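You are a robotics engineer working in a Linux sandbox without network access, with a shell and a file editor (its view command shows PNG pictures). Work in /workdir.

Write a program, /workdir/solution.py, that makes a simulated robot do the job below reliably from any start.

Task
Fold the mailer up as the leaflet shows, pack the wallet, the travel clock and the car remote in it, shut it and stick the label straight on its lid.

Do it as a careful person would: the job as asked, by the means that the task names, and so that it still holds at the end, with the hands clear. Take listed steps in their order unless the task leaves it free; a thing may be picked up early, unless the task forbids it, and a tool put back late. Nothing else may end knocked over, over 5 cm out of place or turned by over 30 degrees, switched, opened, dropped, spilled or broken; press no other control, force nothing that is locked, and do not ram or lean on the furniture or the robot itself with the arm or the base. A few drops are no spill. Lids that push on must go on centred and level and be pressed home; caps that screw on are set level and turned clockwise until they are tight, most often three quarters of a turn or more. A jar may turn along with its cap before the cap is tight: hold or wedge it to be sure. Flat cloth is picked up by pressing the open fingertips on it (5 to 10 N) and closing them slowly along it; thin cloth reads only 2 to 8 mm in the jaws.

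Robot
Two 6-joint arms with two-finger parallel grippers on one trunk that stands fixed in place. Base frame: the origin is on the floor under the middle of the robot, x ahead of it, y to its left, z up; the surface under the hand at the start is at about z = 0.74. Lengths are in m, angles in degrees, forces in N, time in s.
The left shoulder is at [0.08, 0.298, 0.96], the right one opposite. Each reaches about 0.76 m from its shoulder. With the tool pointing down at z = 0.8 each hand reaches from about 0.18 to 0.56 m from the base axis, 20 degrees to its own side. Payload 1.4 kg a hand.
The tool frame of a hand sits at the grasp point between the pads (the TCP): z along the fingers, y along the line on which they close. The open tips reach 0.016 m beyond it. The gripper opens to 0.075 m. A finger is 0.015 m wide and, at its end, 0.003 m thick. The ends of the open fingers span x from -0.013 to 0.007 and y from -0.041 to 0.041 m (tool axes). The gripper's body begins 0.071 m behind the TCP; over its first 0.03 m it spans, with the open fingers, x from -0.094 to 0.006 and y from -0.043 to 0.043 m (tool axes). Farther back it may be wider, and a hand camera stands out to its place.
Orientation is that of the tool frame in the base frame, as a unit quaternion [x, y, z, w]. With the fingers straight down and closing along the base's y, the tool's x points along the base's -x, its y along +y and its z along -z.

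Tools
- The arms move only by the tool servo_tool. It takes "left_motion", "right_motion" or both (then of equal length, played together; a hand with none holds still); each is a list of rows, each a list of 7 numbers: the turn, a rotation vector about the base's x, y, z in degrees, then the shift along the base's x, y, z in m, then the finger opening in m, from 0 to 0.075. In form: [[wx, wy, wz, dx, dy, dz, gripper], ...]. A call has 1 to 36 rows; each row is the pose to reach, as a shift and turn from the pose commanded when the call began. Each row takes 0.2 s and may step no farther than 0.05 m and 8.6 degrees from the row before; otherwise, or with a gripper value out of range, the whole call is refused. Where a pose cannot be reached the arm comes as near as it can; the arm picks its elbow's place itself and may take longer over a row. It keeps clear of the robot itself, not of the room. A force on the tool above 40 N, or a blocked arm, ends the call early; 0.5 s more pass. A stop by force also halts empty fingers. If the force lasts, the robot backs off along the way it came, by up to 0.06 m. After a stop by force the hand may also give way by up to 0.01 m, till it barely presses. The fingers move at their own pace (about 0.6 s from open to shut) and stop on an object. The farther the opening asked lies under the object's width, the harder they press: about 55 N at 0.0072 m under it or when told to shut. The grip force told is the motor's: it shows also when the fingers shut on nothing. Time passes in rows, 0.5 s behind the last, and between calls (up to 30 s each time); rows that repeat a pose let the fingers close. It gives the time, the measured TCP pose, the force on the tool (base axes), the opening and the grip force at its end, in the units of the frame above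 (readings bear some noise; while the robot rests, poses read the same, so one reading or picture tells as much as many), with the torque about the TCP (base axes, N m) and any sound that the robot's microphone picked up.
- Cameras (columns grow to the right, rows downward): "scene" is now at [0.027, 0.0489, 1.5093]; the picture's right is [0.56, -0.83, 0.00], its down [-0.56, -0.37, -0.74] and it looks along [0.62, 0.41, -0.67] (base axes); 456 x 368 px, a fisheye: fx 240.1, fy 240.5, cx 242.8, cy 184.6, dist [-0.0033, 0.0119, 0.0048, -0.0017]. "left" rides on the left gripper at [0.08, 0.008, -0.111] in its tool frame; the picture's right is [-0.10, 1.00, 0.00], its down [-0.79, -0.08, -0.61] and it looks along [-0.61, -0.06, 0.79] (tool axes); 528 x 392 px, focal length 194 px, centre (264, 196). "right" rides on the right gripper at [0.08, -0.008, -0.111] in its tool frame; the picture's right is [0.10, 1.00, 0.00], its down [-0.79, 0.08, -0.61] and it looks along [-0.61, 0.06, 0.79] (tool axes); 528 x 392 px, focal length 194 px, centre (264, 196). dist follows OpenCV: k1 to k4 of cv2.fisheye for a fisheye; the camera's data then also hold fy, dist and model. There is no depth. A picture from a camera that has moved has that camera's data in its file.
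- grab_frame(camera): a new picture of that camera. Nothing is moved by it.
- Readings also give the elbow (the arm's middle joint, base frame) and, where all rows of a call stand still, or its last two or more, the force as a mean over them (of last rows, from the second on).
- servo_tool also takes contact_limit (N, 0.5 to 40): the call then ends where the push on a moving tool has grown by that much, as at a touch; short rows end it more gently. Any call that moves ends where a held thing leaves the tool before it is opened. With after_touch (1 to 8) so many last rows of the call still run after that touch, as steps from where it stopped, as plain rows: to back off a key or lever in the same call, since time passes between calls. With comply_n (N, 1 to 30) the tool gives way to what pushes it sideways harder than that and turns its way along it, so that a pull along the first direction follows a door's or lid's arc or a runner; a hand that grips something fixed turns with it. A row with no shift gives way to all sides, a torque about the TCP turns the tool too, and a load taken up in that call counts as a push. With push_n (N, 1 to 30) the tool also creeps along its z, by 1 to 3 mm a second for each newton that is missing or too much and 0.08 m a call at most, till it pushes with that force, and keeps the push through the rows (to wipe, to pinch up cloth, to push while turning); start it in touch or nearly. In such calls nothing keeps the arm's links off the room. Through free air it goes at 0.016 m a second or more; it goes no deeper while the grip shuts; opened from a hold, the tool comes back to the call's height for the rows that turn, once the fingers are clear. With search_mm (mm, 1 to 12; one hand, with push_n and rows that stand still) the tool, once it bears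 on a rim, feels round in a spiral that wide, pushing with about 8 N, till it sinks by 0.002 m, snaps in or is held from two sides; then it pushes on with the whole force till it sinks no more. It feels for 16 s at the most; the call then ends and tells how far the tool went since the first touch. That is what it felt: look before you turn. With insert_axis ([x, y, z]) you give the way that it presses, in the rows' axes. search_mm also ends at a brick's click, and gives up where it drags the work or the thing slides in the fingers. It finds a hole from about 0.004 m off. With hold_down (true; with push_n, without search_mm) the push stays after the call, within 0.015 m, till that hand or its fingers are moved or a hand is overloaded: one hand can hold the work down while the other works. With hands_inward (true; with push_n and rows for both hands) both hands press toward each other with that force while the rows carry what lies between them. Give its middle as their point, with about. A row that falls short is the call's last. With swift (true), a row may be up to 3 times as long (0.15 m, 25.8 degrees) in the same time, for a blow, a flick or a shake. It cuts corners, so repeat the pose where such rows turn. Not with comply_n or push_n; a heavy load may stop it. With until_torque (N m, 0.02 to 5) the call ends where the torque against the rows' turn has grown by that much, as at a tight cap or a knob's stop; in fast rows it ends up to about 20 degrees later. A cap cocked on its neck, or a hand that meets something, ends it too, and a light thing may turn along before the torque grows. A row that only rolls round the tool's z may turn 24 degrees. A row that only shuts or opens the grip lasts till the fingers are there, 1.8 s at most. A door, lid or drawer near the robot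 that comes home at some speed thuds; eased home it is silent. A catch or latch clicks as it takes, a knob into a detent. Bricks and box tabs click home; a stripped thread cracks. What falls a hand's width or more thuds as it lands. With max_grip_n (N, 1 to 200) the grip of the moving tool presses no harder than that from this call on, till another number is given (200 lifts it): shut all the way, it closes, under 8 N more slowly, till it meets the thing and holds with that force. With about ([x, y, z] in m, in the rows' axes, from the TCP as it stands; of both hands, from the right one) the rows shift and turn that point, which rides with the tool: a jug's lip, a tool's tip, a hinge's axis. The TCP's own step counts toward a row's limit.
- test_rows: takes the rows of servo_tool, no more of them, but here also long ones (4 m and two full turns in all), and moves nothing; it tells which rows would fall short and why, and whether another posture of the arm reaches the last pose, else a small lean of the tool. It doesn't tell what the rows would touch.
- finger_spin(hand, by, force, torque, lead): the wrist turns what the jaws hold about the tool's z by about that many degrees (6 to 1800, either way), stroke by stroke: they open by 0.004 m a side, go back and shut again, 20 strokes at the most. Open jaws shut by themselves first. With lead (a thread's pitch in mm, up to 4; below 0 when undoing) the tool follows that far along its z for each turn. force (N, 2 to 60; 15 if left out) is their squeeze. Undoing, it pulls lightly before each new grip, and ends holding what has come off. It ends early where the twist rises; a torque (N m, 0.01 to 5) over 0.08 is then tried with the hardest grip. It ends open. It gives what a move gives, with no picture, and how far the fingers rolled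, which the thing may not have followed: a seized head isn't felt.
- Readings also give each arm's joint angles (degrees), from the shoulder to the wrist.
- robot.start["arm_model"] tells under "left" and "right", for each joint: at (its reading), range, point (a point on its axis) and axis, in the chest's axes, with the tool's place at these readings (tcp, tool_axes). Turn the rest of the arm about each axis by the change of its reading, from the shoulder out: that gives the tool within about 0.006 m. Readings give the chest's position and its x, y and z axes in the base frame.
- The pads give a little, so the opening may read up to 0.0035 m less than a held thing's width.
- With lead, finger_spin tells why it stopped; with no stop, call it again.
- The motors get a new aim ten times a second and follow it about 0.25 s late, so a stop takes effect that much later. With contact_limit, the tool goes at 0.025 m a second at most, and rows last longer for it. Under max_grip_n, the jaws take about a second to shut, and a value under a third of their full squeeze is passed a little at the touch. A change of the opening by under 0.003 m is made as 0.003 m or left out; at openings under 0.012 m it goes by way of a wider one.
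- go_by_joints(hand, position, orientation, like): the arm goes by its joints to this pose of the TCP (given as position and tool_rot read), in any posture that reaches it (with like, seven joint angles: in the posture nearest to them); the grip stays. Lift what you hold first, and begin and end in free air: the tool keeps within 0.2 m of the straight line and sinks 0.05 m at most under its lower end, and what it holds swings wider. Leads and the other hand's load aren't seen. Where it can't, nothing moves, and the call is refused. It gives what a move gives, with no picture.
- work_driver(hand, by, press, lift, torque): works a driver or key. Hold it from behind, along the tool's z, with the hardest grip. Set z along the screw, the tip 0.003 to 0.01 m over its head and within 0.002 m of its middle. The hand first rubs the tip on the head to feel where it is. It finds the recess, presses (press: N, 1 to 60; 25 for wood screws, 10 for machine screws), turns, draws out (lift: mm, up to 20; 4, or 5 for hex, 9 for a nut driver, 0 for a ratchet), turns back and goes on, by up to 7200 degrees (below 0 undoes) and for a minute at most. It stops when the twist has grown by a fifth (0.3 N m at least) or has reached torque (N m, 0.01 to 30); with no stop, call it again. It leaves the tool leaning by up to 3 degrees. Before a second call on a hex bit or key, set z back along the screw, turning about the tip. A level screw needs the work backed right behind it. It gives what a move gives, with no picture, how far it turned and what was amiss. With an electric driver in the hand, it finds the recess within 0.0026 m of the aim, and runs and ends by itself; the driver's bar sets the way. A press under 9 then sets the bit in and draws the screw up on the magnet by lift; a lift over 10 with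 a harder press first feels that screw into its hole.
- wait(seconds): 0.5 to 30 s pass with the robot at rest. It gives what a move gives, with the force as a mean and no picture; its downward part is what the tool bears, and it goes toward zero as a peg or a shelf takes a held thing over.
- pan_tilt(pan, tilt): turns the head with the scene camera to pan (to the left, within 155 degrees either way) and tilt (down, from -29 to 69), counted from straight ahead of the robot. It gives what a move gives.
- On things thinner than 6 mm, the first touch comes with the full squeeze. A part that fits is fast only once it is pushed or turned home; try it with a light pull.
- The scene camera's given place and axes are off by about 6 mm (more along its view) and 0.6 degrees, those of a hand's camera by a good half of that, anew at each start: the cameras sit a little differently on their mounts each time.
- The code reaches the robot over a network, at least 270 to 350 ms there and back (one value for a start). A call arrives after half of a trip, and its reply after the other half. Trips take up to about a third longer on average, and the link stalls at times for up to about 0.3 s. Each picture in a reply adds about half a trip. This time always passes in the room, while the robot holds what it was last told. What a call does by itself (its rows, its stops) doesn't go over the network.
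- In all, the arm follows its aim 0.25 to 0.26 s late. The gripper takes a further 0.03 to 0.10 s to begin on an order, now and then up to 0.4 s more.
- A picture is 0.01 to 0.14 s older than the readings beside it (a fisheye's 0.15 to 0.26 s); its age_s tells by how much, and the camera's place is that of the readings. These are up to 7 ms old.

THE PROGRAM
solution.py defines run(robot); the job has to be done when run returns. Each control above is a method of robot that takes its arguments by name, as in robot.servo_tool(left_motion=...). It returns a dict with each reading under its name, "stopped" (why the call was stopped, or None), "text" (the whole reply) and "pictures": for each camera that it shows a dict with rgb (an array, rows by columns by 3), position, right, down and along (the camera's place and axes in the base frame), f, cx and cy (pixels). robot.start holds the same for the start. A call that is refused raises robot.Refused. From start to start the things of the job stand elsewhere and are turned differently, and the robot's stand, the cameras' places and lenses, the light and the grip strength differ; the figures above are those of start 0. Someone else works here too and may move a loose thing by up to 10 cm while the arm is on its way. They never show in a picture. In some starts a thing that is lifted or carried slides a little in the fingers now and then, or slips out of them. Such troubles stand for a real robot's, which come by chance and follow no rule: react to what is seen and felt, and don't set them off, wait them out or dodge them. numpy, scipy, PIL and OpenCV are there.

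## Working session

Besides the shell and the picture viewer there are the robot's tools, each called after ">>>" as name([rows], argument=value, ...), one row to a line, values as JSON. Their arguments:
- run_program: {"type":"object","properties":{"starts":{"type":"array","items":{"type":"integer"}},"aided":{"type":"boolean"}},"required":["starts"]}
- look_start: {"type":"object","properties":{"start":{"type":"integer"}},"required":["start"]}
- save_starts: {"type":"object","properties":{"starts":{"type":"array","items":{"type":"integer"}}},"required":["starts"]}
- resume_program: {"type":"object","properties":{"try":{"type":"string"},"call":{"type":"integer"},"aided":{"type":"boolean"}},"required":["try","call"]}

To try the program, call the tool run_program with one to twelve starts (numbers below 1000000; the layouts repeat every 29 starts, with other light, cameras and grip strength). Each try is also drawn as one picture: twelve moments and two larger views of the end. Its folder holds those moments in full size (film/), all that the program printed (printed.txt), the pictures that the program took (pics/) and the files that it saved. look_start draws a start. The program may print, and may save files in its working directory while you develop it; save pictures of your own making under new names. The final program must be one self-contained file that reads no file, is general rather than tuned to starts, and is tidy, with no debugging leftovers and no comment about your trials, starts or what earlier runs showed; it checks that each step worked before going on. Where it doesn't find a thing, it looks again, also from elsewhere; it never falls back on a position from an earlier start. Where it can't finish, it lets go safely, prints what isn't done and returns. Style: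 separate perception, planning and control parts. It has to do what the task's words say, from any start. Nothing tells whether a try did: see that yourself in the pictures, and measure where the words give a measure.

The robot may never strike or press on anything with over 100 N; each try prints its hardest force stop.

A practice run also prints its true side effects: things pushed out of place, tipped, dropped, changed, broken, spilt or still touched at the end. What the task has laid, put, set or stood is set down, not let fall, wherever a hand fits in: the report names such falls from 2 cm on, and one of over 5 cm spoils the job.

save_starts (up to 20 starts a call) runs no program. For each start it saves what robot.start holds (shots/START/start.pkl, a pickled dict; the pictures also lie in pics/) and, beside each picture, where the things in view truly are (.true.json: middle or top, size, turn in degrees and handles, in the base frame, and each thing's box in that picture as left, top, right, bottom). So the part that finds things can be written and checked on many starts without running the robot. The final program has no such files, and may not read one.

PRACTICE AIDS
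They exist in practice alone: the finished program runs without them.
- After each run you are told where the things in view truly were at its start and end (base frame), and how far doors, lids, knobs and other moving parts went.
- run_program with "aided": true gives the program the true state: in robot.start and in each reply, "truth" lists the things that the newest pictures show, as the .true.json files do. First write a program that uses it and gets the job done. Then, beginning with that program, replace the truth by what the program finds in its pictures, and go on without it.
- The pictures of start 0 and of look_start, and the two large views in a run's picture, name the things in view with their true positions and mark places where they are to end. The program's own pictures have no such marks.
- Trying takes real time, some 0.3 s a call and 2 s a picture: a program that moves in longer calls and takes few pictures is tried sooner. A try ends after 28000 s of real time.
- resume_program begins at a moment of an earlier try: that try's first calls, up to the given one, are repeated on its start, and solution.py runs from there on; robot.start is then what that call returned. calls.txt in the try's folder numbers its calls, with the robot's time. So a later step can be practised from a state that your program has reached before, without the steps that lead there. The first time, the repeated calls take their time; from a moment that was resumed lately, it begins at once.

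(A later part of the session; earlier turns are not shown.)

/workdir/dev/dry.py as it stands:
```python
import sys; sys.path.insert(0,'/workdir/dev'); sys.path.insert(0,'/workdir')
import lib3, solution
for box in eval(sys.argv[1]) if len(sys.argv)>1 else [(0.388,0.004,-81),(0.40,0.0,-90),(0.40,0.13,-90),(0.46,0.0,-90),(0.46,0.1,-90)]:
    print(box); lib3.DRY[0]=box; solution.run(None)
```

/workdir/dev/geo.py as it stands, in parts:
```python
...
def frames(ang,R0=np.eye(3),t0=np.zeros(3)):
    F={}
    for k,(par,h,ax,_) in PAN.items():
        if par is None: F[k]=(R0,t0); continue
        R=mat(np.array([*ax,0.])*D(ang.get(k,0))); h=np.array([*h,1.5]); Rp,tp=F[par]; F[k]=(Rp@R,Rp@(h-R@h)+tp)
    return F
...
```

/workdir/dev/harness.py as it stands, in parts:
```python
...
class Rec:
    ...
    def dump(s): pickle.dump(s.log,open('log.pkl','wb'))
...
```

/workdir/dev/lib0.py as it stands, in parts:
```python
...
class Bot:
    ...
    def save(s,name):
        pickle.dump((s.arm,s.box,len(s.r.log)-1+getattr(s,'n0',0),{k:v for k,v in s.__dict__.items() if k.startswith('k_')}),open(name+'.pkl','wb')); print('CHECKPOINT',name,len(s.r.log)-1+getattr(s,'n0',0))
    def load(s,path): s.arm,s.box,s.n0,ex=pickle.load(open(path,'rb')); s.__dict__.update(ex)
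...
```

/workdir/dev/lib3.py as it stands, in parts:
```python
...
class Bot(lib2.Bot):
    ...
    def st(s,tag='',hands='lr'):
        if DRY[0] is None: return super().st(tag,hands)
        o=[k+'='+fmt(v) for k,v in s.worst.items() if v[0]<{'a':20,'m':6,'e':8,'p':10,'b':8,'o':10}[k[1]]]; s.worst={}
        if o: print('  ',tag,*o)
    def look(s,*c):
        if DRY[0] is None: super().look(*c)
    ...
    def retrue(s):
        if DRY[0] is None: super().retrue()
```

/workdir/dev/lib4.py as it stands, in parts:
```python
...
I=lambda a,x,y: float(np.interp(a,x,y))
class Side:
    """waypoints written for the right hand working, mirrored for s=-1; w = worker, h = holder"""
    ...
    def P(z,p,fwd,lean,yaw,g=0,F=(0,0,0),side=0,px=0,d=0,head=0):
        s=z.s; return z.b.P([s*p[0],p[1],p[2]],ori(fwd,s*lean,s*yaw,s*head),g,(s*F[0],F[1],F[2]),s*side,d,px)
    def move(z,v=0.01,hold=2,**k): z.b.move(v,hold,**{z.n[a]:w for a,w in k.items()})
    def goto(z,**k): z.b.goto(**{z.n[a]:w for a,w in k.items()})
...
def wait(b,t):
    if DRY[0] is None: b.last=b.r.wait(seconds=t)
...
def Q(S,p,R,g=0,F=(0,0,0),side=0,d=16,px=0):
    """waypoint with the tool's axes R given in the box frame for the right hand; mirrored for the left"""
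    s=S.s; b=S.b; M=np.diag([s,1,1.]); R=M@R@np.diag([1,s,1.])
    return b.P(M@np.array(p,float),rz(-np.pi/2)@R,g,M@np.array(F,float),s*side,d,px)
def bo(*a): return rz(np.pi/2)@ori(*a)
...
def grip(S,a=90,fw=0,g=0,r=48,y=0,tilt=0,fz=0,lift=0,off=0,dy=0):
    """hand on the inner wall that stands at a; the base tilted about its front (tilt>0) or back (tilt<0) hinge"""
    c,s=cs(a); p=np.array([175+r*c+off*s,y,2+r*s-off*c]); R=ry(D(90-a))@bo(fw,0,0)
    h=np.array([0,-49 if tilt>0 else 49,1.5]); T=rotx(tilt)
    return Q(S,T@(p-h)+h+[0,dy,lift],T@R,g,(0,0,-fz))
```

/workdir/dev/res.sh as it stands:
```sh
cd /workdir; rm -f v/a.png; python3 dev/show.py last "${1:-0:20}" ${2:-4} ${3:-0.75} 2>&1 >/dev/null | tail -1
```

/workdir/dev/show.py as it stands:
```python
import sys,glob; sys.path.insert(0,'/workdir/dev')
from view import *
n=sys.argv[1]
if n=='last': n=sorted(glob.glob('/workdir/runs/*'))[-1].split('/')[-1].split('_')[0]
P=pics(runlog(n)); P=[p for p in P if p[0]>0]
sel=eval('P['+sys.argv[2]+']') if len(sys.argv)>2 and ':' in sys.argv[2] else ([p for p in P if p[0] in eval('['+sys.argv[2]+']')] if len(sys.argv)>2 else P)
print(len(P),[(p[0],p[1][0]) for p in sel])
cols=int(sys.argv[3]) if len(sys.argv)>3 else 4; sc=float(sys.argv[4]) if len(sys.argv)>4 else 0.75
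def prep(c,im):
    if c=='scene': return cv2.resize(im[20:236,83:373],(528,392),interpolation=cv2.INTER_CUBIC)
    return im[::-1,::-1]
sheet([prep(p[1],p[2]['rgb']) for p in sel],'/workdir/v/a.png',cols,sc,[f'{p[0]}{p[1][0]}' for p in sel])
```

>>> resume_program(try="046_start11", call=48, aided=true)

```text
start 11: the program ran to its end; ended at 186 s after 27 calls; force stops 0; side effects: post box right inner is still touched; post box left inner is still touched; picture: runs/047_start11/film.png
truly, at the start (base frame, m): mailer middle [0.388, 0.004, 0.741], turned -81.0 degrees; wallet middle [0.401, 0.49, 0.748], turned 153.0 degrees; mailer inside top [0.392, 0.005, 0.743], turned -81.0 degrees; travel clock middle [0.325, 0.33, 0.748], turned 50.0 degrees; car remote middle [0.535, -0.195, 0.748], turned 34.0 degrees; label middle [0.376, -0.354, 0.815], turned -106.0 degrees; mailer left inner wall middle [0.355, 0.213, 0.741], turned to -0.0 degrees (shut 90.0, open 0.0); mailer left wall top middle [0.361, 0.175, 0.741], turned to -0.0 degrees (shut 90.0, open 0.0); mailer left outer wall middle [0.367, 0.137, 0.741], turned to -0.0 degrees (shut 90.0, open 0.0); label feeder middle [0.422, -0.367, 0.777], turned -106.0 degrees; mailer left back ear middle [0.451, 0.133, 0.741], turned to 0.0 degrees (shut 90.0, open 0.0); mailer left front ear middle [0.288, 0.107, 0.741], turned to -0.0 degrees (shut 90.0, open 0.0); mailer left lid wing middle [0.534, 0.142, 0.741], turned to 0.0 degrees (shut 90.0, open 0.0); mailer back wall middle [0.471, 0.018, 0.741], turned to -0.0 degrees (shut 90.0, open 0.0); mailer front wall middle [0.305, -0.009, 0.741], turned to 0.0 degrees (shut 90.0, open 0.0); mailer lid middle [0.553, 0.031,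 0.741], turned to -0.0 degrees (shut 90.0, open 0.0)
truly, at the end (base frame, m): mailer middle [0.323, 0.03, 0.743], turned -90.0 degrees; wallet middle [0.401, 0.49, 0.748], turned 153.0 degrees; mailer inside top [0.327, 0.03, 0.744], turned -90.0 degrees; travel clock middle [0.325, 0.33, 0.748], turned 50.0 degrees; car remote middle [0.535, -0.195, 0.748], turned 34.0 degrees; label middle [0.376, -0.354, 0.815], turned -106.0 degrees; mailer left inner wall middle [0.324, 0.207, 0.783], turned to 77.0 degrees (shut 90.0, open 0.0); mailer right inner wall middle [0.324, -0.146, 0.783], turned to 79.2 degrees (shut 90.0, open 0.0); mailer right wall top middle [0.323, -0.142, 0.748], turned to 6.5 degrees (shut 90.0, open 0.0); mailer left outer wall middle [0.323, 0.164, 0.745], turned to 3.7 degrees (shut 90.0, open 0.0); mailer right outer wall middle [0.323, -0.103, 0.745], turned to 3.8 degrees (shut 90.0, open 0.0); mailer left back ear middle [0.401, 0.147, 0.759], turned to 0.5 degrees (shut 90.0, open 0.0); mailer right back ear middle [0.401, -0.086, 0.759], turned to 0.7 degrees (shut 90.0, open 0.0); mailer left front ear middle [0.247, 0.147, 0.765], turned to 0.0 degrees (shut 90.0, open 0.0); mailer right front ear middle [0.247, -0.086, 0.765], turned to 0.1 degrees (shut 90.0, open 0.0); mailer right lid wing middle [0.473, -0.082, 0.801], turned to 0.1 degrees (shut 90.0, open 0.0)
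truly, parts that move: mailer left inner wall turns from 90 (shut) to 0 (open) degrees: -0 at the start, -0.1 to 91.4 on the way, 77 at the end; mailer left wall top turns from 90 (shut) to 0 (open) degrees: -0 at the start, -0 to 15.1 on the way, 8.9 at the end; mailer left outer wall turns from 90 (shut) to 0 (open) degrees: -0 at the start, -6.9 to 7.2 on the way, 3.7 at the end; mailer left back ear turns from 90 (shut) to 0 (open) degrees: 0 at the start, 0 to 0.5 on the way, 0.5 at the end; mailer left front ear turns from 90 (shut) to 0 (open) degrees: -0 at the start, -0 to -0 on the way, 0 at the end; mailer left lid wing turns from 90 (shut) to 0 (open) degrees: 0 at the start, 0 to 0 on the way, 0 at the end; mailer back wall turns from 90 (shut) to 0 (open) degrees: -0 at the start, -0 to -0 on the way, 0 at the end; mailer front wall turns from 90 (shut) to 0 (open) degrees: 0 at the start, 0 to 0 on the way, 0 at the end
pinch l [-205   -2   38] [0 1 1] r [205  -2  39] [ 0 -1  0] liw=47 lwt=2 riw=48 rwt=1 [0 0 2] 0 0
90 l [-174   -1   50] [-2 -3  3] r [174   1  50] [ 0 -1  2] liw=82 lwt=8 riw=84 rwt=5 [0 3 2] 0 0
moved l [-175   -2   50] [ 0 -1  2] r [176   0  51] [0 0 2] liw=80 lwt=9 riw=83 rwt=7 [2 1 2] 1 0
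regrip l [-175    0   50] [0 0 0] r [175  -1  51] [ 1 -4  1] liw=77 low=3 lwt=10 riw=79 row=4 rwt=7 [ 0 12  2] 0 0
t20 l [-174  -14   54] [1 3 0] r [176 -17  54] [-2  4  0] liw=81 low=-2 lwt=10 riw=82 row=1 rwt=7 [ 1  4 16] 0 11
t50 l [-174  -41   64] [1 3 0] r [176 -44  62] [-2  3  1] liw=86 low=-7 lwt=10 riw=88 row=-6 rwt=7 [  1 -12  45] 0 40
t80 l [-175  -65   50] [ 0 -1  5] r [176 -67  48] [ 1 -1  7] liw=88 low=-6 lwt=7 riw=89 row=-6 rwt=6 [  1 -31  50] -1 69
flat l [-175    3   52] [-1 -4  3] r [176   3  49] [ 1 -5  2] liw=84 lwt=7 riw=86 rwt=4 [ 1 11  8] 0 7
regrip l [-174   -2   48] [0 1 0] r [174  -2  49] [-1  1  0] liw=74 low=7 lwt=9 riw=77 row=7 rwt=7 [  0 -22   2] 0 0
t20 l [-175    0   56] [ 0 -2  1] r [176   2  57] [ 0 -3  1] liw=82 low=-1 lwt=9 riw=83 rwt=6 [  0 -31  29] 0 21
t50 l [-176   24   62] [ 0 -3  1] r [176  26  62] [ 0 -2  1] liw=80 low=1 lwt=9 riw=82 row=2 rwt=6 [  0 -16  51] 0 49
t75 l [-175   44   48] [-1 -5  2] r [175  45  47] [ 1 -3  1] liw=79 low=3 lwt=9 riw=81 row=2 rwt=6 [ 0  0 54] 0 73
flat l [-174   -7   44] [0 0 1] r [175  -6  45] [0 0 1] liw=77 low=4 lwt=9 rbe=1 riw=79 row=4 rwt=6 [  0 -27   3] 0 1
CHECKPOINT bent 75
```

```bash
cd /workdir && sh dev/res.sh 0:8 2 1.0
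```

```text
(no output)
```

View /workdir/v/a.png

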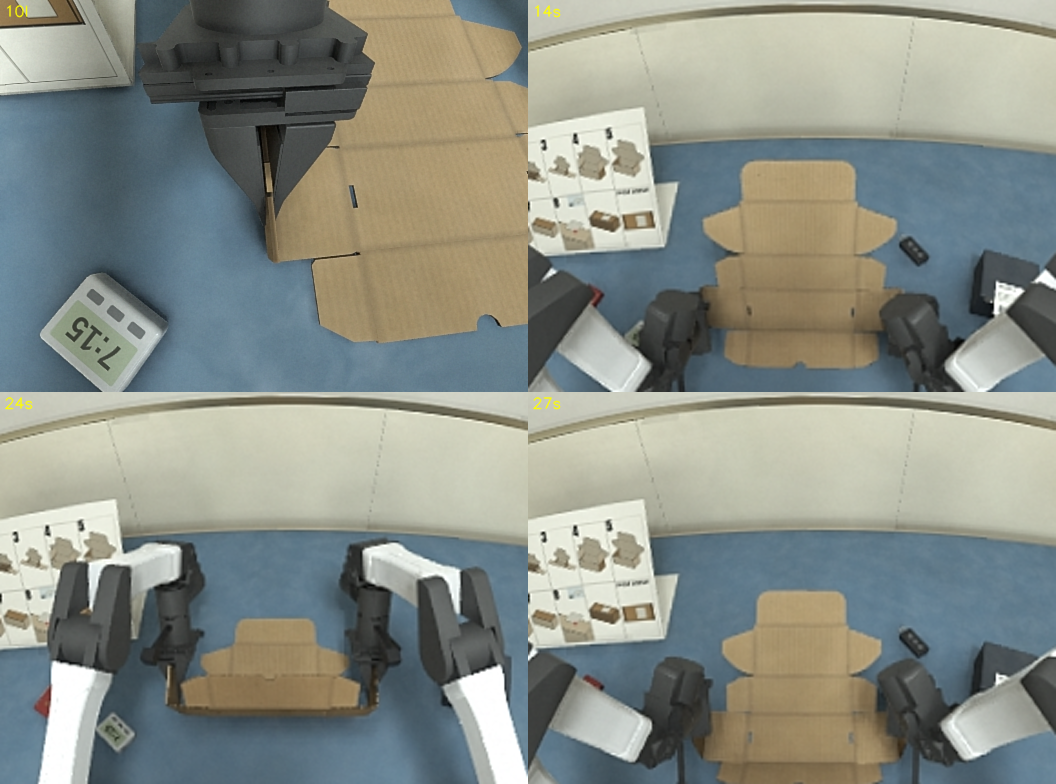

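```bash
cd /workdir && cat >> dev/lib4.py <<'E'
def _ang(s):
    T={''.join(w[0] for w in t['name'].split()[1:]):t for t in s.last.get('truth',[]) if 'now' in t}; o={k:t['now'] for k,t in T.items()}
    for k,t in T.items():
        if k[1:] in('fe','be') and k[1]+'w' not in o:
            a=rz(s.box[2]).T@t['axis']; a=a*(1 if k[0]=='l' else -1)*(1 if k[1]=='b' else -1); o[k[1]+'w']=np.degrees(np.arctan2(a[2],a[1]*(1 if k[1]=='b' else -1)))
    return {k:v for k,v in o.items() if abs(v)>1.5}
Bot.ang=_ang
def axes(u,n):
    """tool axes: z along u, y as near n as can be"""
    z=np.array(u,float); z/=np.linalg.norm(z); y=n-z*(z@n); y/=np.linalg.norm(y); return np.stack([np.cross(y,z),y,z],1)
def sweep(b,key,a0,a1,**k): b.exp=lambda t: {**k,key:a0+(a1-a0)*t}
def front(S,a,f=1,x=-50,off=0):
    c,s=cs(a); t=I(a,[40,145],[32,15]); r=58; gap=3+I(a,[40,70],[7,0])+off
    F=f*I(a,[40,80,145],[0.5,3,3.5])
    return Q(S,[x,-49-r*c-gap*s,1.5+r*s-gap*c],bo(t,15,90),0,(0,F*s,F*c),d=0)
def back(S,a,f=1,x=62,r=192,g=50,off=0):
    c,s=cs(a); n=np.array([0,-s,c]); u=bo(I(a,[35,90,145],[25,0,10]),I(a,[35,90,145],[55,55,35]),0)[:,2]
    F=f*I(a,[35,80,145],[0.3,1.2,1.3]); gap=1.5+off+(83-x)*max(0,-u@n)/abs(u[0])
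    return Q(S,np.array([x,49+r*c,1.5+r*s])-gap*n,axes(u,n),g,F*n,side=-1,d=0)
E
cat > solution.py <<'E'
import sys; sys.path.insert(0,'/workdir/dev')
from lib4 import *
def run(robot):
    b=Bot(robot); b.load('/workdir/runs/047_start11/bent.pkl'); R,L=Side(b,1),Side(b,-1); b.box=np.array([.35,.03,D(-90)])
    def both(*ks,v=0.01,hold=2): b.move(v,hold,l=[grip(L,**k) for k in ks],r=[grip(R,**k) for k in ks])
    try:
        b.box[0]=0.40; both(dict(fw=45,lift=3),dict(fw=45)); both(dict(g=12,fw=45),hold=3); both(dict(g=12,a=72,fw=0)); b.retrue(); b.st('open')
        b.move(l=[grip(L,72,g=12),grip(L,72)],r=[grip(R,55,g=30),grip(R,55,g=30,r=130)],hold=3)
        b.move(l=[grip(L,72,fz=12)]); b.st('anchor'); b.retrue()
        b.exp=dict(fw=40,bw=35,liw=72,riw=50); b.skip=('liw',)
        b.goto(r=R.P([60,-130,130],20,15,90)); b.goto(r=R.P([-50,-125,70],30,15,90)); b.move(r=[front(R,40,0,off=15),front(R,40,0)]); b.st('at front'); b.skip=('liw','fw')
        for a0,a1 in((40,90),(90,145)):
            sweep(b,'fw',a0,a1,bw=35,liw=72,riw=50); b.move(0.006,r=[front(R,a) for a in range(a0+5,a1+1,5)]); b.st('fw%d'%a1)
        b.exp=None; wait(b,8); b.st('held')
        b.move(r=[front(R,a,0) for a in range(140,69,-10)]); b.st('fw rest'); b.look('l')
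        b.exp=dict(fw=88,bw=35,liw=72,riw=50); b.skip=('liw','tf')
        b.move(0.03,r=[R.P([-50,-90,130],20,15,90)]); b.goto(r=R.P([170,60,200],20,30,90,50)); b.goto(r=back(R,35,0,x=110,off=20)); b.st('to back')
        b.move(r=[back(R,35,0,off=20),back(R,35,0)]); b.st('at back'); b.look('l','r')
        for a0,a1 in((35,65),(65,100),(100,145)):
            sweep(b,'bw',a0,a1,fw=88,liw=72,riw=50); b.move(0.012,r=[back(R,a) for a in range(a0+5,a1+1,5)]); b.st('bw%d'%a1)
        b.exp=None; b.look('l'); wait(b,8); b.st('held')
        b.move(0.015,r=[back(R,a,0) for a in range(140,84,-5)]+[back(R,85,0,off=20),back(R,85,0,x=170,off=20)]); b.st('bw rest'); b.look('l','r','scene'); b.save('walls')
    finally: b.r.dump()
E
python3 dev/dry.py "[(0.35,0.03,-90)]"
```

```text
(0.35, 0.03, -90)
   at front rp=5:rail lb=0:f+/liw rb=0:f-/fw
   fw90 lb=0:f+/liw
   fw145 lb=0:f+/liw
   to back lb=0:f+/liw
   at back lb=0:f+/liw rb=0:f-/tf
   bw65 lb=0:f+/liw rb=0:f-/tf
   bw100 lb=0:f+/liw rb=0:f-/tf
   bw145 lb=0:f+/liw rb=0:f-/tf
```

>>> resume_program(try="047_start11", call=75, aided=true)

```text
start 11: the program crashed; ended at 205 s after 7 calls; force stops 0; side effects: post box left inner is still touched; picture: runs/048_start11/film.png
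truly, at the start (base frame, m): mailer middle [0.388, 0.004, 0.741], turned -81.0 degrees; wallet middle [0.401, 0.49, 0.748], turned 153.0 degrees; mailer inside top [0.392, 0.005, 0.743], turned -81.0 degrees; travel clock middle [0.325, 0.33, 0.748], turned 50.0 degrees; car remote middle [0.535, -0.195, 0.748], turned 34.0 degrees; label middle [0.376, -0.354, 0.815], turned -106.0 degrees; mailer left inner wall middle [0.355, 0.213, 0.741], turned to -0.0 degrees (shut 90.0, open 0.0); mailer left wall top middle [0.361, 0.175, 0.741], turned to -0.0 degrees (shut 90.0, open 0.0); mailer left outer wall middle [0.367, 0.137, 0.741], turned to -0.0 degrees (shut 90.0, open 0.0); label feeder middle [0.422, -0.367, 0.777], turned -106.0 degrees; mailer left back ear middle [0.451, 0.133, 0.741], turned to 0.0 degrees (shut 90.0, open 0.0); mailer left front ear middle [0.288, 0.107, 0.741], turned to -0.0 degrees (shut 90.0, open 0.0); mailer left lid wing middle [0.534, 0.142, 0.741], turned to 0.0 degrees (shut 90.0, open 0.0); mailer back wall middle [0.471, 0.018, 0.741], turned to -0.0 degrees (shut 90.0, open 0.0); mailer front wall middle [0.305, -0.009, 0.741], turned to 0.0 degrees (shut 90.0, open 0.0); mailer lid middle [0.553, 0.031, 0.741], turned to -0.0 degrees (shut 90.0, open 0.0)
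truly, at the end (base frame, m): mailer middle [0.334, 0.041, 0.761], turned -97.0 degrees; wallet middle [0.401, 0.49, 0.748], turned 153.0 degrees; mailer inside top [0.338, 0.04, 0.761], turned -97.0 degrees; travel clock middle [0.325, 0.33, 0.748], turned 50.0 degrees; car remote middle [0.535, -0.195, 0.748], turned 34.0 degrees; label middle [0.376, -0.354, 0.815], turned -106.0 degrees; mailer left inner wall middle [0.37, 0.226, 0.791], turned to 70.6 degrees (shut 90.0, open 0.0); mailer left wall top middle [0.356, 0.212, 0.761], turned to 0.0 degrees (shut 90.0, open 0.0); mailer left outer wall middle [0.351, 0.174, 0.761], turned to -0.5 degrees (shut 90.0, open 0.0); mailer front wall middle [0.273, 0.049, 0.811], turned to 40.1 degrees (shut 90.0, open 0.0); mailer left back ear middle [0.427, 0.147, 0.746], turned to -0.5 degrees (shut 90.0, open 0.0); mailer left front ear middle [0.289, 0.164, 0.81], turned to 0.3 degrees (shut 90.0, open 0.0); mailer left lid wing middle [0.509, 0.133, 0.756], turned to 0.0 degrees (shut 90.0, open 0.0); mailer right front ear middle [0.259, -0.067, 0.81], turned to 0.2 degrees (shut 90.0, open 0.0); mailer back wall middle [0.414, 0.031, 0.746], turned to 29.5 degrees (shut 90.0, open 0.0); mailer right outer wall middle [0.318, -0.092, 0.761], turned to 0.3 degrees (shut 90.0, open 0.0)
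truly, parts that move: mailer left inner wall turns from 90 (shut) to 0 (open) degrees: -0 at the start, -0 to 86.2 on the way, 70.6 at the end; mailer left wall top turns from 90 (shut) to 0 (open) degrees: -0 at the start, -0 to 9.8 on the way, 0 at the end; mailer left outer wall turns from 90 (shut) to 0 (open) degrees: -0 at the start, -6.2 to 7 on the way, -0.5 at the end; mailer left back ear turns from 90 (shut) to 0 (open) degrees: 0 at the start, -4.3 to 0 on the way, -0.5 at the end; mailer left front ear turns from 90 (shut) to 0 (open) degrees: -0 at the start, -0 to 0.3 on the way, 0.3 at the end; mailer left lid wing turns from 90 (shut) to 0 (open) degrees: 0 at the start, 0 to 0 on the way, 0 at the end; mailer back wall turns from 90 (shut) to 0 (open) degrees: -0 at the start, -0 to 29.5 on the way, 29.5 at the end; mailer front wall turns from 90 (shut) to 0 (open) degrees: 0 at the start, 0 to 40.1 on the way, 40.1 at the end
open l [-189   21   48] [ 0 -4  1] r [191  16  48] [ 0 -2  1] bw=7 fw=64 liw=59 low=3 lwt=6 riw=61 rwt=3 [ 0  0 22] 0 24
anchor l [-192   -1   43] [0 0 9] r [250   0 108] [ 0  0 -1] bw=7 fw=63 liw=70 riw=46 [-11 -48  21] -8 23
NOTE right hand out of reach, approached as far as the arm can row 4 (row 4: the arm would meet the robot's body; short by 0.004 m and 0.0 degrees)
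Traceback (most recent call last):
  File "solution.py", line 11, in run
    b.goto(r=R.P([60,-130,130],20,15,90)); b.goto(r=R.P([-50,-125,70],30,15,90)); b.move(r=[front(R,40,0,off=15),front(R,40,0)]); b.st('at front'); b.skip=('liw','fw')
                                           ~~~~~~^^^^^^^^^^^^^^^^^^^^^^^^^^^^^^^
  File "/workdir/dev/lib2.py", line 23, in goto
    s.play({{'l':'left','r':'right'}[h]:s.jpath({'l':'left','r':'right'}[h],*w[:3]) for h,w in k.items()},1)
    ~~~~~~^^^^^^^^^^^^^^^^^^^^^^^^^^^^^^^^^^^^^^^^^^^^^^^^^^^^^^^^^^^^^^^^^^^^^^^^^^^^^^^^^^^^^^^^^^^^^^^^^^
  File "/workdir/dev/lib3.py", line 23, in play
    if DRY[0] is None: return super().play(paths,hold,**kw)
                              ~~~~~~~~~~~~^^^^^^^^^^^^^^^^^
  File "/workdir/dev/lib1.py", line 15, in play
    return super().play(out,hold,**kw)
           ~~~~~~~~~~~~^^^^^^^^^^^^^^^
  File "/workdir/dev/lib0.py", line 62, in play
    if 'out of reach' in k: raise RuntimeError(k)
                            ^^^^^^^^^^^^^^^^^^^^^
RuntimeError: right hand out of reach, approached as far as the arm can
```

```bash
cd /workdir && sh dev/res.sh 0:9 3 1.0
```

```text
ValueError: max() iterable argument is empty
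```

View /workdir/v/a.png

```text
The path /workdir/v/a.png does not exist. Please provide a valid path.
```

```bash
cd /workdir && python3 - <<'E'
s=open('solution.py').read()
a=s.index("        b.box[0]=0.40;"); c=s.index("        b.exp=dict(fw=40")
s=s[:a]+"""        b.box[0]=0.41; both(dict(fw=45,lift=3),dict(fw=45),dict(fw=45,a=72,fz=2)); b.st('moved')
        b.move(l=[grip(L,72,45,g=12)],hold=3); b.retrue(); b.move(l=[grip(L,72,g=12)]); b.move(l=[grip(L,72)],hold=4)
        b.move(l=[grip(L,72,fz=12)]); b.move(r=[grip(R,72,45,g=30),grip(R,55,20,g=30),grip(R,55,g=30,r=130)],hold=3); b.st('anchor')
"""+s[c:]
open('solution.py','w').write(s)
E
python3 dev/dry.py "[(0.35,0.03,-90)]" | head -3
```

```text
(0.35, 0.03, -90)
   at front lb=0:f+/liw rb=0:f-/fw
   fw90 lb=0:f+/liw
```

>>> resume_program(try="047_start11", call=75, aided=true)

```text
start 11: the program crashed; ended at 211 s after 9 calls; force stops 0; side effects: post box left inner is still touched; picture: runs/049_start11/film.png
truly, at the start (base frame, m): mailer middle [0.388, 0.004, 0.741], turned -81.0 degrees; wallet middle [0.401, 0.49, 0.748], turned 153.0 degrees; mailer inside top [0.392, 0.005, 0.743], turned -81.0 degrees; travel clock middle [0.325, 0.33, 0.748], turned 50.0 degrees; car remote middle [0.535, -0.195, 0.748], turned 34.0 degrees; label middle [0.376, -0.354, 0.815], turned -106.0 degrees; mailer left inner wall middle [0.355, 0.213, 0.741], turned to -0.0 degrees (shut 90.0, open 0.0); mailer left wall top middle [0.361, 0.175, 0.741], turned to -0.0 degrees (shut 90.0, open 0.0); mailer left outer wall middle [0.367, 0.137, 0.741], turned to -0.0 degrees (shut 90.0, open 0.0); label feeder middle [0.422, -0.367, 0.777], turned -106.0 degrees; mailer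 left back ear middle [0.451, 0.133, 0.741], turned to 0.0 degrees (shut 90.0, open 0.0); mailer left front ear middle [0.288, 0.107, 0.741], turned to -0.0 degrees (shut 90.0, open 0.0); mailer left lid wing middle [0.534, 0.142, 0.741], turned to 0.0 degrees (shut 90.0, open 0.0); mailer back wall middle [0.471, 0.018, 0.741], turned to -0.0 degrees (shut 90.0, open 0.0); mailer front wall middle [0.305, -0.009, 0.741], turned to 0.0 degrees (shut 90.0, open 0.0); mailer lid middle [0.553, 0.031, 0.741], turned to -0.0 degrees (shut 90.0, open 0.0)
truly, at the end (base frame, m): mailer middle [0.381, 0.036, 0.742], turned -90.0 degrees; wallet middle [0.401, 0.49, 0.748], turned 153.0 degrees; mailer inside top [0.385, 0.036, 0.743], turned -90.0 degrees; travel clock middle [0.325, 0.33, 0.748], turned 50.0 degrees; car remote middle [0.535, -0.195, 0.748], turned 34.0 degrees; label middle [0.376, -0.354, 0.815], turned -106.0 degrees; mailer left inner wall middle [0.38, 0.223, 0.774], turned to 71.3 degrees (shut 90.0, open 0.0); mailer left wall top middle [0.38, 0.209, 0.741], turned to 0.0 degrees (shut 90.0, open 0.0); mailer left outer wall middle [0.38, 0.17, 0.741], turned to -0.0 degrees (shut 90.0, open 0.0); mailer front wall middle [0.305, 0.036, 0.764], turned to 40.6 degrees (shut 90.0, open 0.0); mailer left front ear middle [0.305, 0.152, 0.764], turned to 0.3 degrees (shut 90.0, open 0.0); mailer left back ear middle [0.459, 0.153, 0.759], turned to -1.5 degrees (shut 90.0, open 0.0); mailer left lid wing middle [0.529, 0.149, 0.803], turned to 0.0 degrees (shut 90.0, open 0.0); mailer back wall middle [0.46, 0.036, 0.76], turned to 31.1 degrees (shut 90.0, open 0.0); mailer right outer wall middle [0.381, -0.098, 0.742], turned to 0.7 degrees (shut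 90.0, open 0.0); mailer lid middle [0.531, 0.036, 0.803], turned to 0.7 degrees (shut 90.0, open 0.0)
truly, parts that move: mailer left inner wall turns from 90 (shut) to 0 (open) degrees: -0 at the start, -0 to 73.2 on the way, 71.3 at the end; mailer left wall top turns from 90 (shut) to 0 (open) degrees: -0 at the start, -0 to 8.9 on the way, 0 at the end; mailer left outer wall turns from 90 (shut) to 0 (open) degrees: -0 at the start, -0.1 to 6.1 on the way, -0 at the end; mailer left back ear turns from 90 (shut) to 0 (open) degrees: 0 at the start, -1.5 to 0 on the way, -1.5 at the end; mailer left front ear turns from 90 (shut) to 0 (open) degrees: -0 at the start, -0 to 0.3 on the way, 0.3 at the end; mailer left lid wing turns from 90 (shut) to 0 (open) degrees: 0 at the start, 0 to 0 on the way, 0 at the end; mailer back wall turns from 90 (shut) to 0 (open) degrees: -0 at the start, -0 to 31.1 on the way, 31.1 at the end; mailer front wall turns from 90 (shut) to 0 (open) degrees: 0 at the start, 0 to 40.6 on the way, 40.6 at the end
moved l [-190   -3   44] [1 1 2] r [186  -7  45] [-2 -1  3] bw=31 fw=41 liw=59 low=4 lwt=6 riw=68 row=2 rwt=3 [ -5 -28   5] 1 2
anchor l [-191    0   42] [ 0  1 11] r [249  -1 109] [-1 -3  0] bw=31 fw=41 liw=71 riw=49 [-1 -3  2] -1 0
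NOTE right hand out of reach, approached as far as the arm can row 4 (row 4: the arm would meet the robot's body; short by 0.01 m and 0.0 degrees)
Traceback (most recent call last):
  File "solution.py", line 11, in run
    b.goto(r=R.P([60,-130,130],20,15,90)); b.goto(r=R.P([-50,-125,70],30,15,90)); b.move(r=[front(R,40,0,off=15),front(R,40,0)]); b.st('at front'); b.skip=('liw','fw')
                                                                                  ~~~~~~^^^^^^^^^^^^^^^^^^^^^^^^^^^^^^^^^^^^^^^^
  File "/workdir/dev/lib2.py", line 25, in move
    s.play({{'l':'left','r':'right'}[h]:s.lpath({'l':'left','r':'right'}[h],w,v) for h,w in k.items()},hold)
    ~~~~~~^^^^^^^^^^^^^^^^^^^^^^^^^^^^^^^^^^^^^^^^^^^^^^^^^^^^^^^^^^^^^^^^^^^^^^^^^^^^^^^^^^^^^^^^^^^^^^^^^^
  File "/workdir/dev/lib3.py", line 23, in play
    if DRY[0] is None: return super().play(paths,hold,**kw)
                              ~~~~~~~~~~~~^^^^^^^^^^^^^^^^^
  File "/workdir/dev/lib1.py", line 15, in play
    return super().play(out,hold,**kw)
           ~~~~~~~~~~~~^^^^^^^^^^^^^^^
  File "/workdir/dev/lib0.py", line 62, in play
    if 'out of reach' in k: raise RuntimeError(k)
                            ^^^^^^^^^^^^^^^^^^^^^
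RuntimeError: right hand out of reach, approached as far as the arm can
```

```bash
cd /workdir && sh dev/res.sh 0:9 3 1.0
```

```text
ValueError: max() iterable argument is empty
```

View /workdir/v/a.png

```text
The path /workdir/v/a.png does not exist. Please provide a valid path.
```

```bash
cd /workdir && python3 - <<'E'
s=open('solution.py').read()
s=s.replace("b.box[0]=0.41;","b.box[0]=0.435;").replace("R.P([-50,-125,70],30,15,90)","R.P([-50,-125,70],18,15,90)")
open('solution.py','w').write(s)
s=open('dev/lib4.py').read()
a=s.index("def front("); c=s.index("def back(")
s=s[:a]+"""def front(S,a,f=1,x=-50,off=0):
    c,s=cs(a); F=f*I(a,[40,80,145],[0.5,3,3.5])
    if a<90: p=[x,-49-72*c-1.5*s-3-off,1.5+72*s-15]; F=(0,F,0)
    else: p=[x,-49-57*c-4.5*s,1.5+57*s-3*c]; F=(0,F*s,F*c)
    return Q(S,p,bo(18,15,90),0,F,d=0)
"""+s[c:]
open('dev/lib4.py','w').write(s)
E
python3 dev/dry.py "[(0.35,0.03,-90)]" | head -3
```

```text
(0.35, 0.03, -90)
   at front lb=0:f+/liw rb=2:f-/fw
   fw90 lb=0:f+/liwTraceback (most recent call last):
  File "/workdir/dev/dry.py", line 4, in <module>
    print(box); lib3.DRY[0]=box; solution.run(None)
                                 ~~~~~~~~~~~~^^^^^^
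  File "/workdir/solution.py", line 18, in run
    b.move(r=[back(R,35,0,off=20),back(R,35,0)]); b.st('at back'); b.look('l','r')
    ~~~~~~^^^^^^^^^^^^^^^^^^^^^^^^^^^^^^^^^^^^^^
  File "/workdir/dev/lib2.py", line 25, in move
    s.play({{'l':'left','r':'right'}[h]:s.lpath({'l':'left','r':'right'}[h],w,v) for h,w in k.items()},hold)
                                        ~~~~~~~^^^^^^^^^^^^^^^^^^^^^^^^^^^^^^^^^
  File "/workdir/dev/lib2.py", line 20, in lpath
    out+=super().lpath(h,[wp],v,w,g)
         ~~~~~~~~~~~~~^^^^^^^^^^^^^^
  File "/workdir/dev/lib1.py", line 24, in lpath
    if m<0: raise RuntimeError('UNREACHABLE %s %s %s'%(h,p,np.degrees(a).round()))
            ^^^^^^^^^^^^^^^^^^^^^^^^^^^^^^^^^^^^^^^^^^^^^^^^^^^^^^^^^^^^^^^^^^^^^^
RuntimeError: UNREACHABLE right [ 0.645 -0.031  0.846] [ 13.  83.  13.  43. -47.   2.]
```

>>> resume_program(try="047_start11", call=75, aided=true)

```text
start 11: the program ran to its end; ended at 277 s after 29 calls; force stops 0; side effects: post box left inner is still touched; picture: runs/050_start11/film.png
truly, at the start (base frame, m): mailer middle [0.388, 0.004, 0.741], turned -81.0 degrees; wallet middle [0.401, 0.49, 0.748], turned 153.0 degrees; mailer inside top [0.392, 0.005, 0.743], turned -81.0 degrees; travel clock middle [0.325, 0.33, 0.748], turned 50.0 degrees; car remote middle [0.535, -0.195, 0.748], turned 34.0 degrees; label middle [0.376, -0.354, 0.815], turned -106.0 degrees; mailer left inner wall middle [0.355, 0.213, 0.741], turned to -0.0 degrees (shut 90.0, open 0.0); mailer left wall top middle [0.361, 0.175, 0.741], turned to -0.0 degrees (shut 90.0, open 0.0); mailer left outer wall middle [0.367, 0.137, 0.741], turned to -0.0 degrees (shut 90.0, open 0.0); label feeder middle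 [0.422, -0.367, 0.777], turned -106.0 degrees; mailer left back ear middle [0.451, 0.133, 0.741], turned to 0.0 degrees (shut 90.0, open 0.0); mailer left front ear middle [0.288, 0.107, 0.741], turned to -0.0 degrees (shut 90.0, open 0.0); mailer left lid wing middle [0.534, 0.142, 0.741], turned to 0.0 degrees (shut 90.0, open 0.0); mailer back wall middle [0.471, 0.018, 0.741], turned to -0.0 degrees (shut 90.0, open 0.0); mailer front wall middle [0.305, -0.009, 0.741], turned to 0.0 degrees (shut 90.0, open 0.0); mailer lid middle [0.553, 0.031, 0.741], turned to -0.0 degrees (shut 90.0, open 0.0)
truly, at the end (base frame, m): mailer middle [0.409, 0.035, 0.742], turned -89.0 degrees; wallet middle [0.401, 0.49, 0.748], turned 153.0 degrees; mailer inside top [0.413, 0.035, 0.743], turned -89.0 degrees; travel clock middle [0.325, 0.33, 0.748], turned 50.0 degrees; car remote middle [0.535, -0.195, 0.748], turned 34.0 degrees; label middle [0.376, -0.354, 0.815], turned -106.0 degrees; mailer left inner wall middle [0.405, 0.222, 0.774], turned to 71.0 degrees (shut 90.0, open 0.0); mailer left wall top middle [0.406, 0.208, 0.741], turned to 0.1 degrees (shut 90.0, open 0.0); mailer left outer wall middle [0.406, 0.169, 0.741], turned to -0.0 degrees (shut 90.0, open 0.0); mailer left front ear middle [0.352, 0.15, 0.775], turned to -1.3 degrees (shut 90.0, open 0.0); mailer left back ear middle [0.463, 0.152, 0.775], turned to -1.3 degrees (shut 90.0, open 0.0); mailer right lid wing middle [0.48, -0.077, 0.857], turned to 1.3 degrees (shut 90.0, open 0.0); mailer left lid wing middle [0.477, 0.149, 0.857], turned to 0.0 degrees (shut 90.0, open 0.0); mailer right back ear middle [0.466, -0.081, 0.775], turned to -1.3 degrees (shut 90.0, open 0.0); mailer tuck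 flap middle [0.491, 0.036, 0.936], turned to 1.5 degrees (shut 90.0, open 0.0); mailer right inner wall middle [0.412, -0.163, 0.768], turned to 49.3 degrees (shut 90.0, open 0.0)
truly, parts that move: mailer left inner wall turns from 90 (shut) to 0 (open) degrees: -0 at the start, -0 to 73.2 on the way, 71 at the end; mailer left wall top turns from 90 (shut) to 0 (open) degrees: -0 at the start, -0 to 8.9 on the way, 0.1 at the end; mailer left outer wall turns from 90 (shut) to 0 (open) degrees: -0 at the start, -0.1 to 6.1 on the way, -0 at the end; mailer left back ear turns from 90 (shut) to 0 (open) degrees: 0 at the start, -4.1 to 0 on the way, -1.3 at the end; mailer left front ear turns from 90 (shut) to 0 (open) degrees: -0 at the start, -3.7 to 0.3 on the way, -1.3 at the end; mailer left lid wing turns from 90 (shut) to 0 (open) degrees: 0 at the start, 0 to 0 on the way, 0 at the end; mailer back wall turns from 90 (shut) to 0 (open) degrees: -0 at the start, -0 to 59.6 on the way, 59.6 at the end; mailer front wall turns from 90 (shut) to 0 (open) degrees: 0 at the start, 0 to 137.5 on the way, 81.2 at the end
moved l [-190   -2   44] [1 1 1] r [186  -7  44] [-2  0  2] bw=31 fw=41 liw=59 low=4 lwt=6 riw=68 row=2 rwt=3 [ -5 -27   5] 1 2
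anchor l [-191    0   42] [ 0  0 10] r [249  -1 109] [-1 -2  0] bw=31 fw=41 liw=71 riw=49 [0 0 2] 0 0
at front l [-190    0   42] [ 0  1 10] r [ -50 -107   33] [ 3 -2  1] bw=31 fw=41 liw=71 [0 0 2] 0 0
fw90 l [-190    0   42] [ 0  0 10] r [-48 -54  61] [ 3 -5  1] bw=31 fw=85 liw=71 [0 2 2] 0 0
fw145 l [-190    0   42] [ 0  0 10] r [-49  -7  42] [ 3 -6  6] bw=31 fw=137 lfe=-3 liw=71 rfe=-3 [0 2 2] 0 0
held l [-190    0   42] [ 0  0 10] r [-49  -7  41] [ 2 -4  4] bw=31 fw=138 lfe=-4 liw=71 rfe=-4 [0 2 2] 0 0
fw rest l [-190    0   42] [ 0  0 10] r [-48 -78  53] [-2  1  0] bw=31 fw=81 liw=71 [0 2 2] 0 0
to back l [-190    0   42] [1 0 9] r [ 97 194 128] [ 1 -4  1] bw=31 fw=81 liw=71 [0 2 2] 0 0
at back l [-190    0   42] [ 0  0 10] r [ 63 213  94] [-1  7 -1] bw=33 fw=81 liw=71 [0 2 2] 0 0
bw65 l [-190    0   42] [ 0  0 10] r [ 62 140 170] [-1  6  0] bw=60 fw=81 l=5 liw=71 low=2 [0 2 8] 0 3
bw100 l [-190    0   42] [ 0  1 10] r [ 63  17 188] [1 2 0] bw=96 fw=81 l=7 liw=71 low=3 tf=2 [0 1 7] 0 3
bw145 l [-190    0   42] [ 0  1 10] r [  63 -106  112] [1 1 3] bw=137 fw=81 l=12 lbe=-3 liw=71 tf=2 [0 1 2] 0 0
held l [-190    0   42] [ 0  0 10] r [  63 -107  112] [1 1 2] bw=137 fw=81 l=12 lbe=-4 liw=71 tf=2 [0 1 2] 0 0
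bw rest l [-190    0   42] [ 0  0 10] r [170  80 194] [-1 -3 -1] bw=79 fw=81 liw=71 riw=49 [0 1 2] 0 0
CHECKPOINT walls 104
```

```bash
cd /workdir && sh dev/res.sh 0:9 3 1.0
```

```text
(no output)
```

View /workdir/v/a.png

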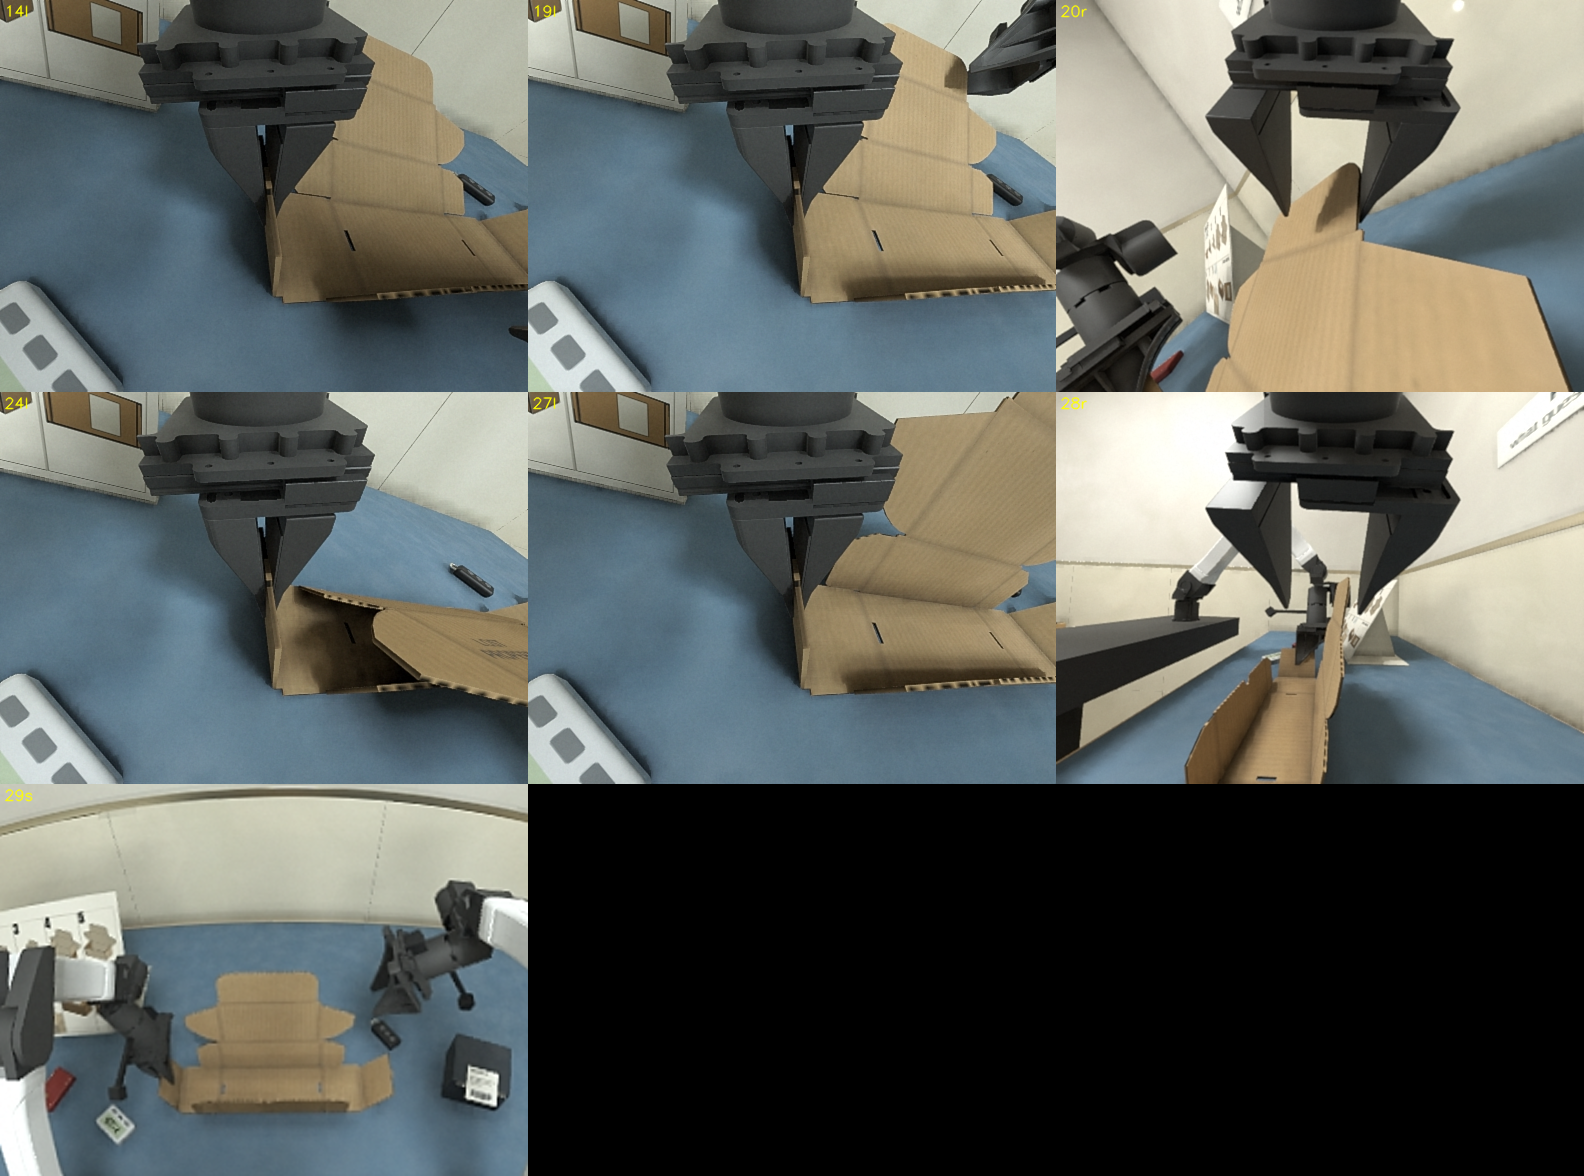

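```bash
cd /workdir && cat >> dev/lib4.py <<'E'
def ear(S,k,a,w,f=1,r=35,v=30,off=0):
    """k: 'f' or 'b'; w: the wall's angle at rest"""
    c,s=cs(a); F=f*I(a,[0,15,150],[0,1.8,2.8]); ang={k+'w':w+F*c*v*0.18,'r'+k+'e':a}; Re,te=frames(ang)['r'+k+'e']; n=Re[:,2]
    if k=='f': R=bo(I(a,[0,50,90,150],[38,32,18,3]),I(a,[0,90,150],[10,20,8]),0)
    else: R=bo(I(a,[0,35,90,150],[0,8,35,39]),I(a,[0,35,90,150],[55,52,30,10]),0)
    gap=abs(n@R[:,0])*6.5+abs(n@R[:,1])*3+off
    return Q(S,Re@[95+r,(49+v)*(1 if k=='b' else -1),-gap]+te,R,0,F*n,d=0)
E
cat > solution.py <<'E'
import sys; sys.path.insert(0,'/workdir/dev')
from lib4 import *
def run(robot):
    b=Bot(robot); b.load('/workdir/runs/050_start11/walls.pkl'); R,L=Side(b,1),Side(b,-1)
    try:
        st=dict(fw=81,bw=79,liw=72,riw=50); b.exp=st; b.skip=('liw','rbe')
        b.goto(r=R.P([215,90,100],0,55,0)); b.move(0.02,r=[ear(R,'b',0,79,off=20,r=60),ear(R,'b',0,79,off=12)]); b.st('at be','r')
        for a0,a1 in((0,45),(45,100),(100,155)):
            sweep(b,'rbe',a0,a1,**st); b.move(0.005,r=[ear(R,'b',a,79) for a in range(a0+5,a1+1,5)]); b.st('be%d'%a1,'r')
        b.exp=None; b.look('l'); wait(b,5); b.move(r=[ear(R,'b',a,79,0) for a in range(150,69,-10)]+[ear(R,'b',70,79,0,v=100,off=10)]); b.st('rest','r')
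        st['rbe']=88; b.exp=st; b.skip=('liw','rfe')
        b.goto(r=ear(R,'f',0,81,v=100,off=15)); b.move(r=[ear(R,'f',0,81,off=12)]); b.st('at fe','r')
        for a0,a1 in((0,45),(45,100),(100,155)):
            sweep(b,'rfe',a0,a1,**st); b.move(0.005,r=[ear(R,'f',a,81) for a in range(a0+5,a1+1,5)]); b.st('fe%d'%a1,'r')
        b.exp=None; b.look('l'); wait(b,5); b.move(r=[ear(R,'f',a,81,0) for a in range(150,69,-10)]+[ear(R,'f',70,81,0,v=100,off=10)]); b.st('rest','r'); b.look('l','r'); b.save('ears')
    finally: b.r.dump()
E
python3 dev/dry.py "[(0.409,0.035,-89)]" | sed 's/lb=0:f+.liw//'
```

```text
(0.409, 0.035, -89)
   at be 
   be45  rb=0:rail/riw
   be100  rb=0:f+/rlw
   be155  rb=0:f-/rlw
   at fe 
   fe45  rb=2:f+/rfe
   fe100  rb=2:f+/rfe
   fe155  rb=0:f+/rfe
```

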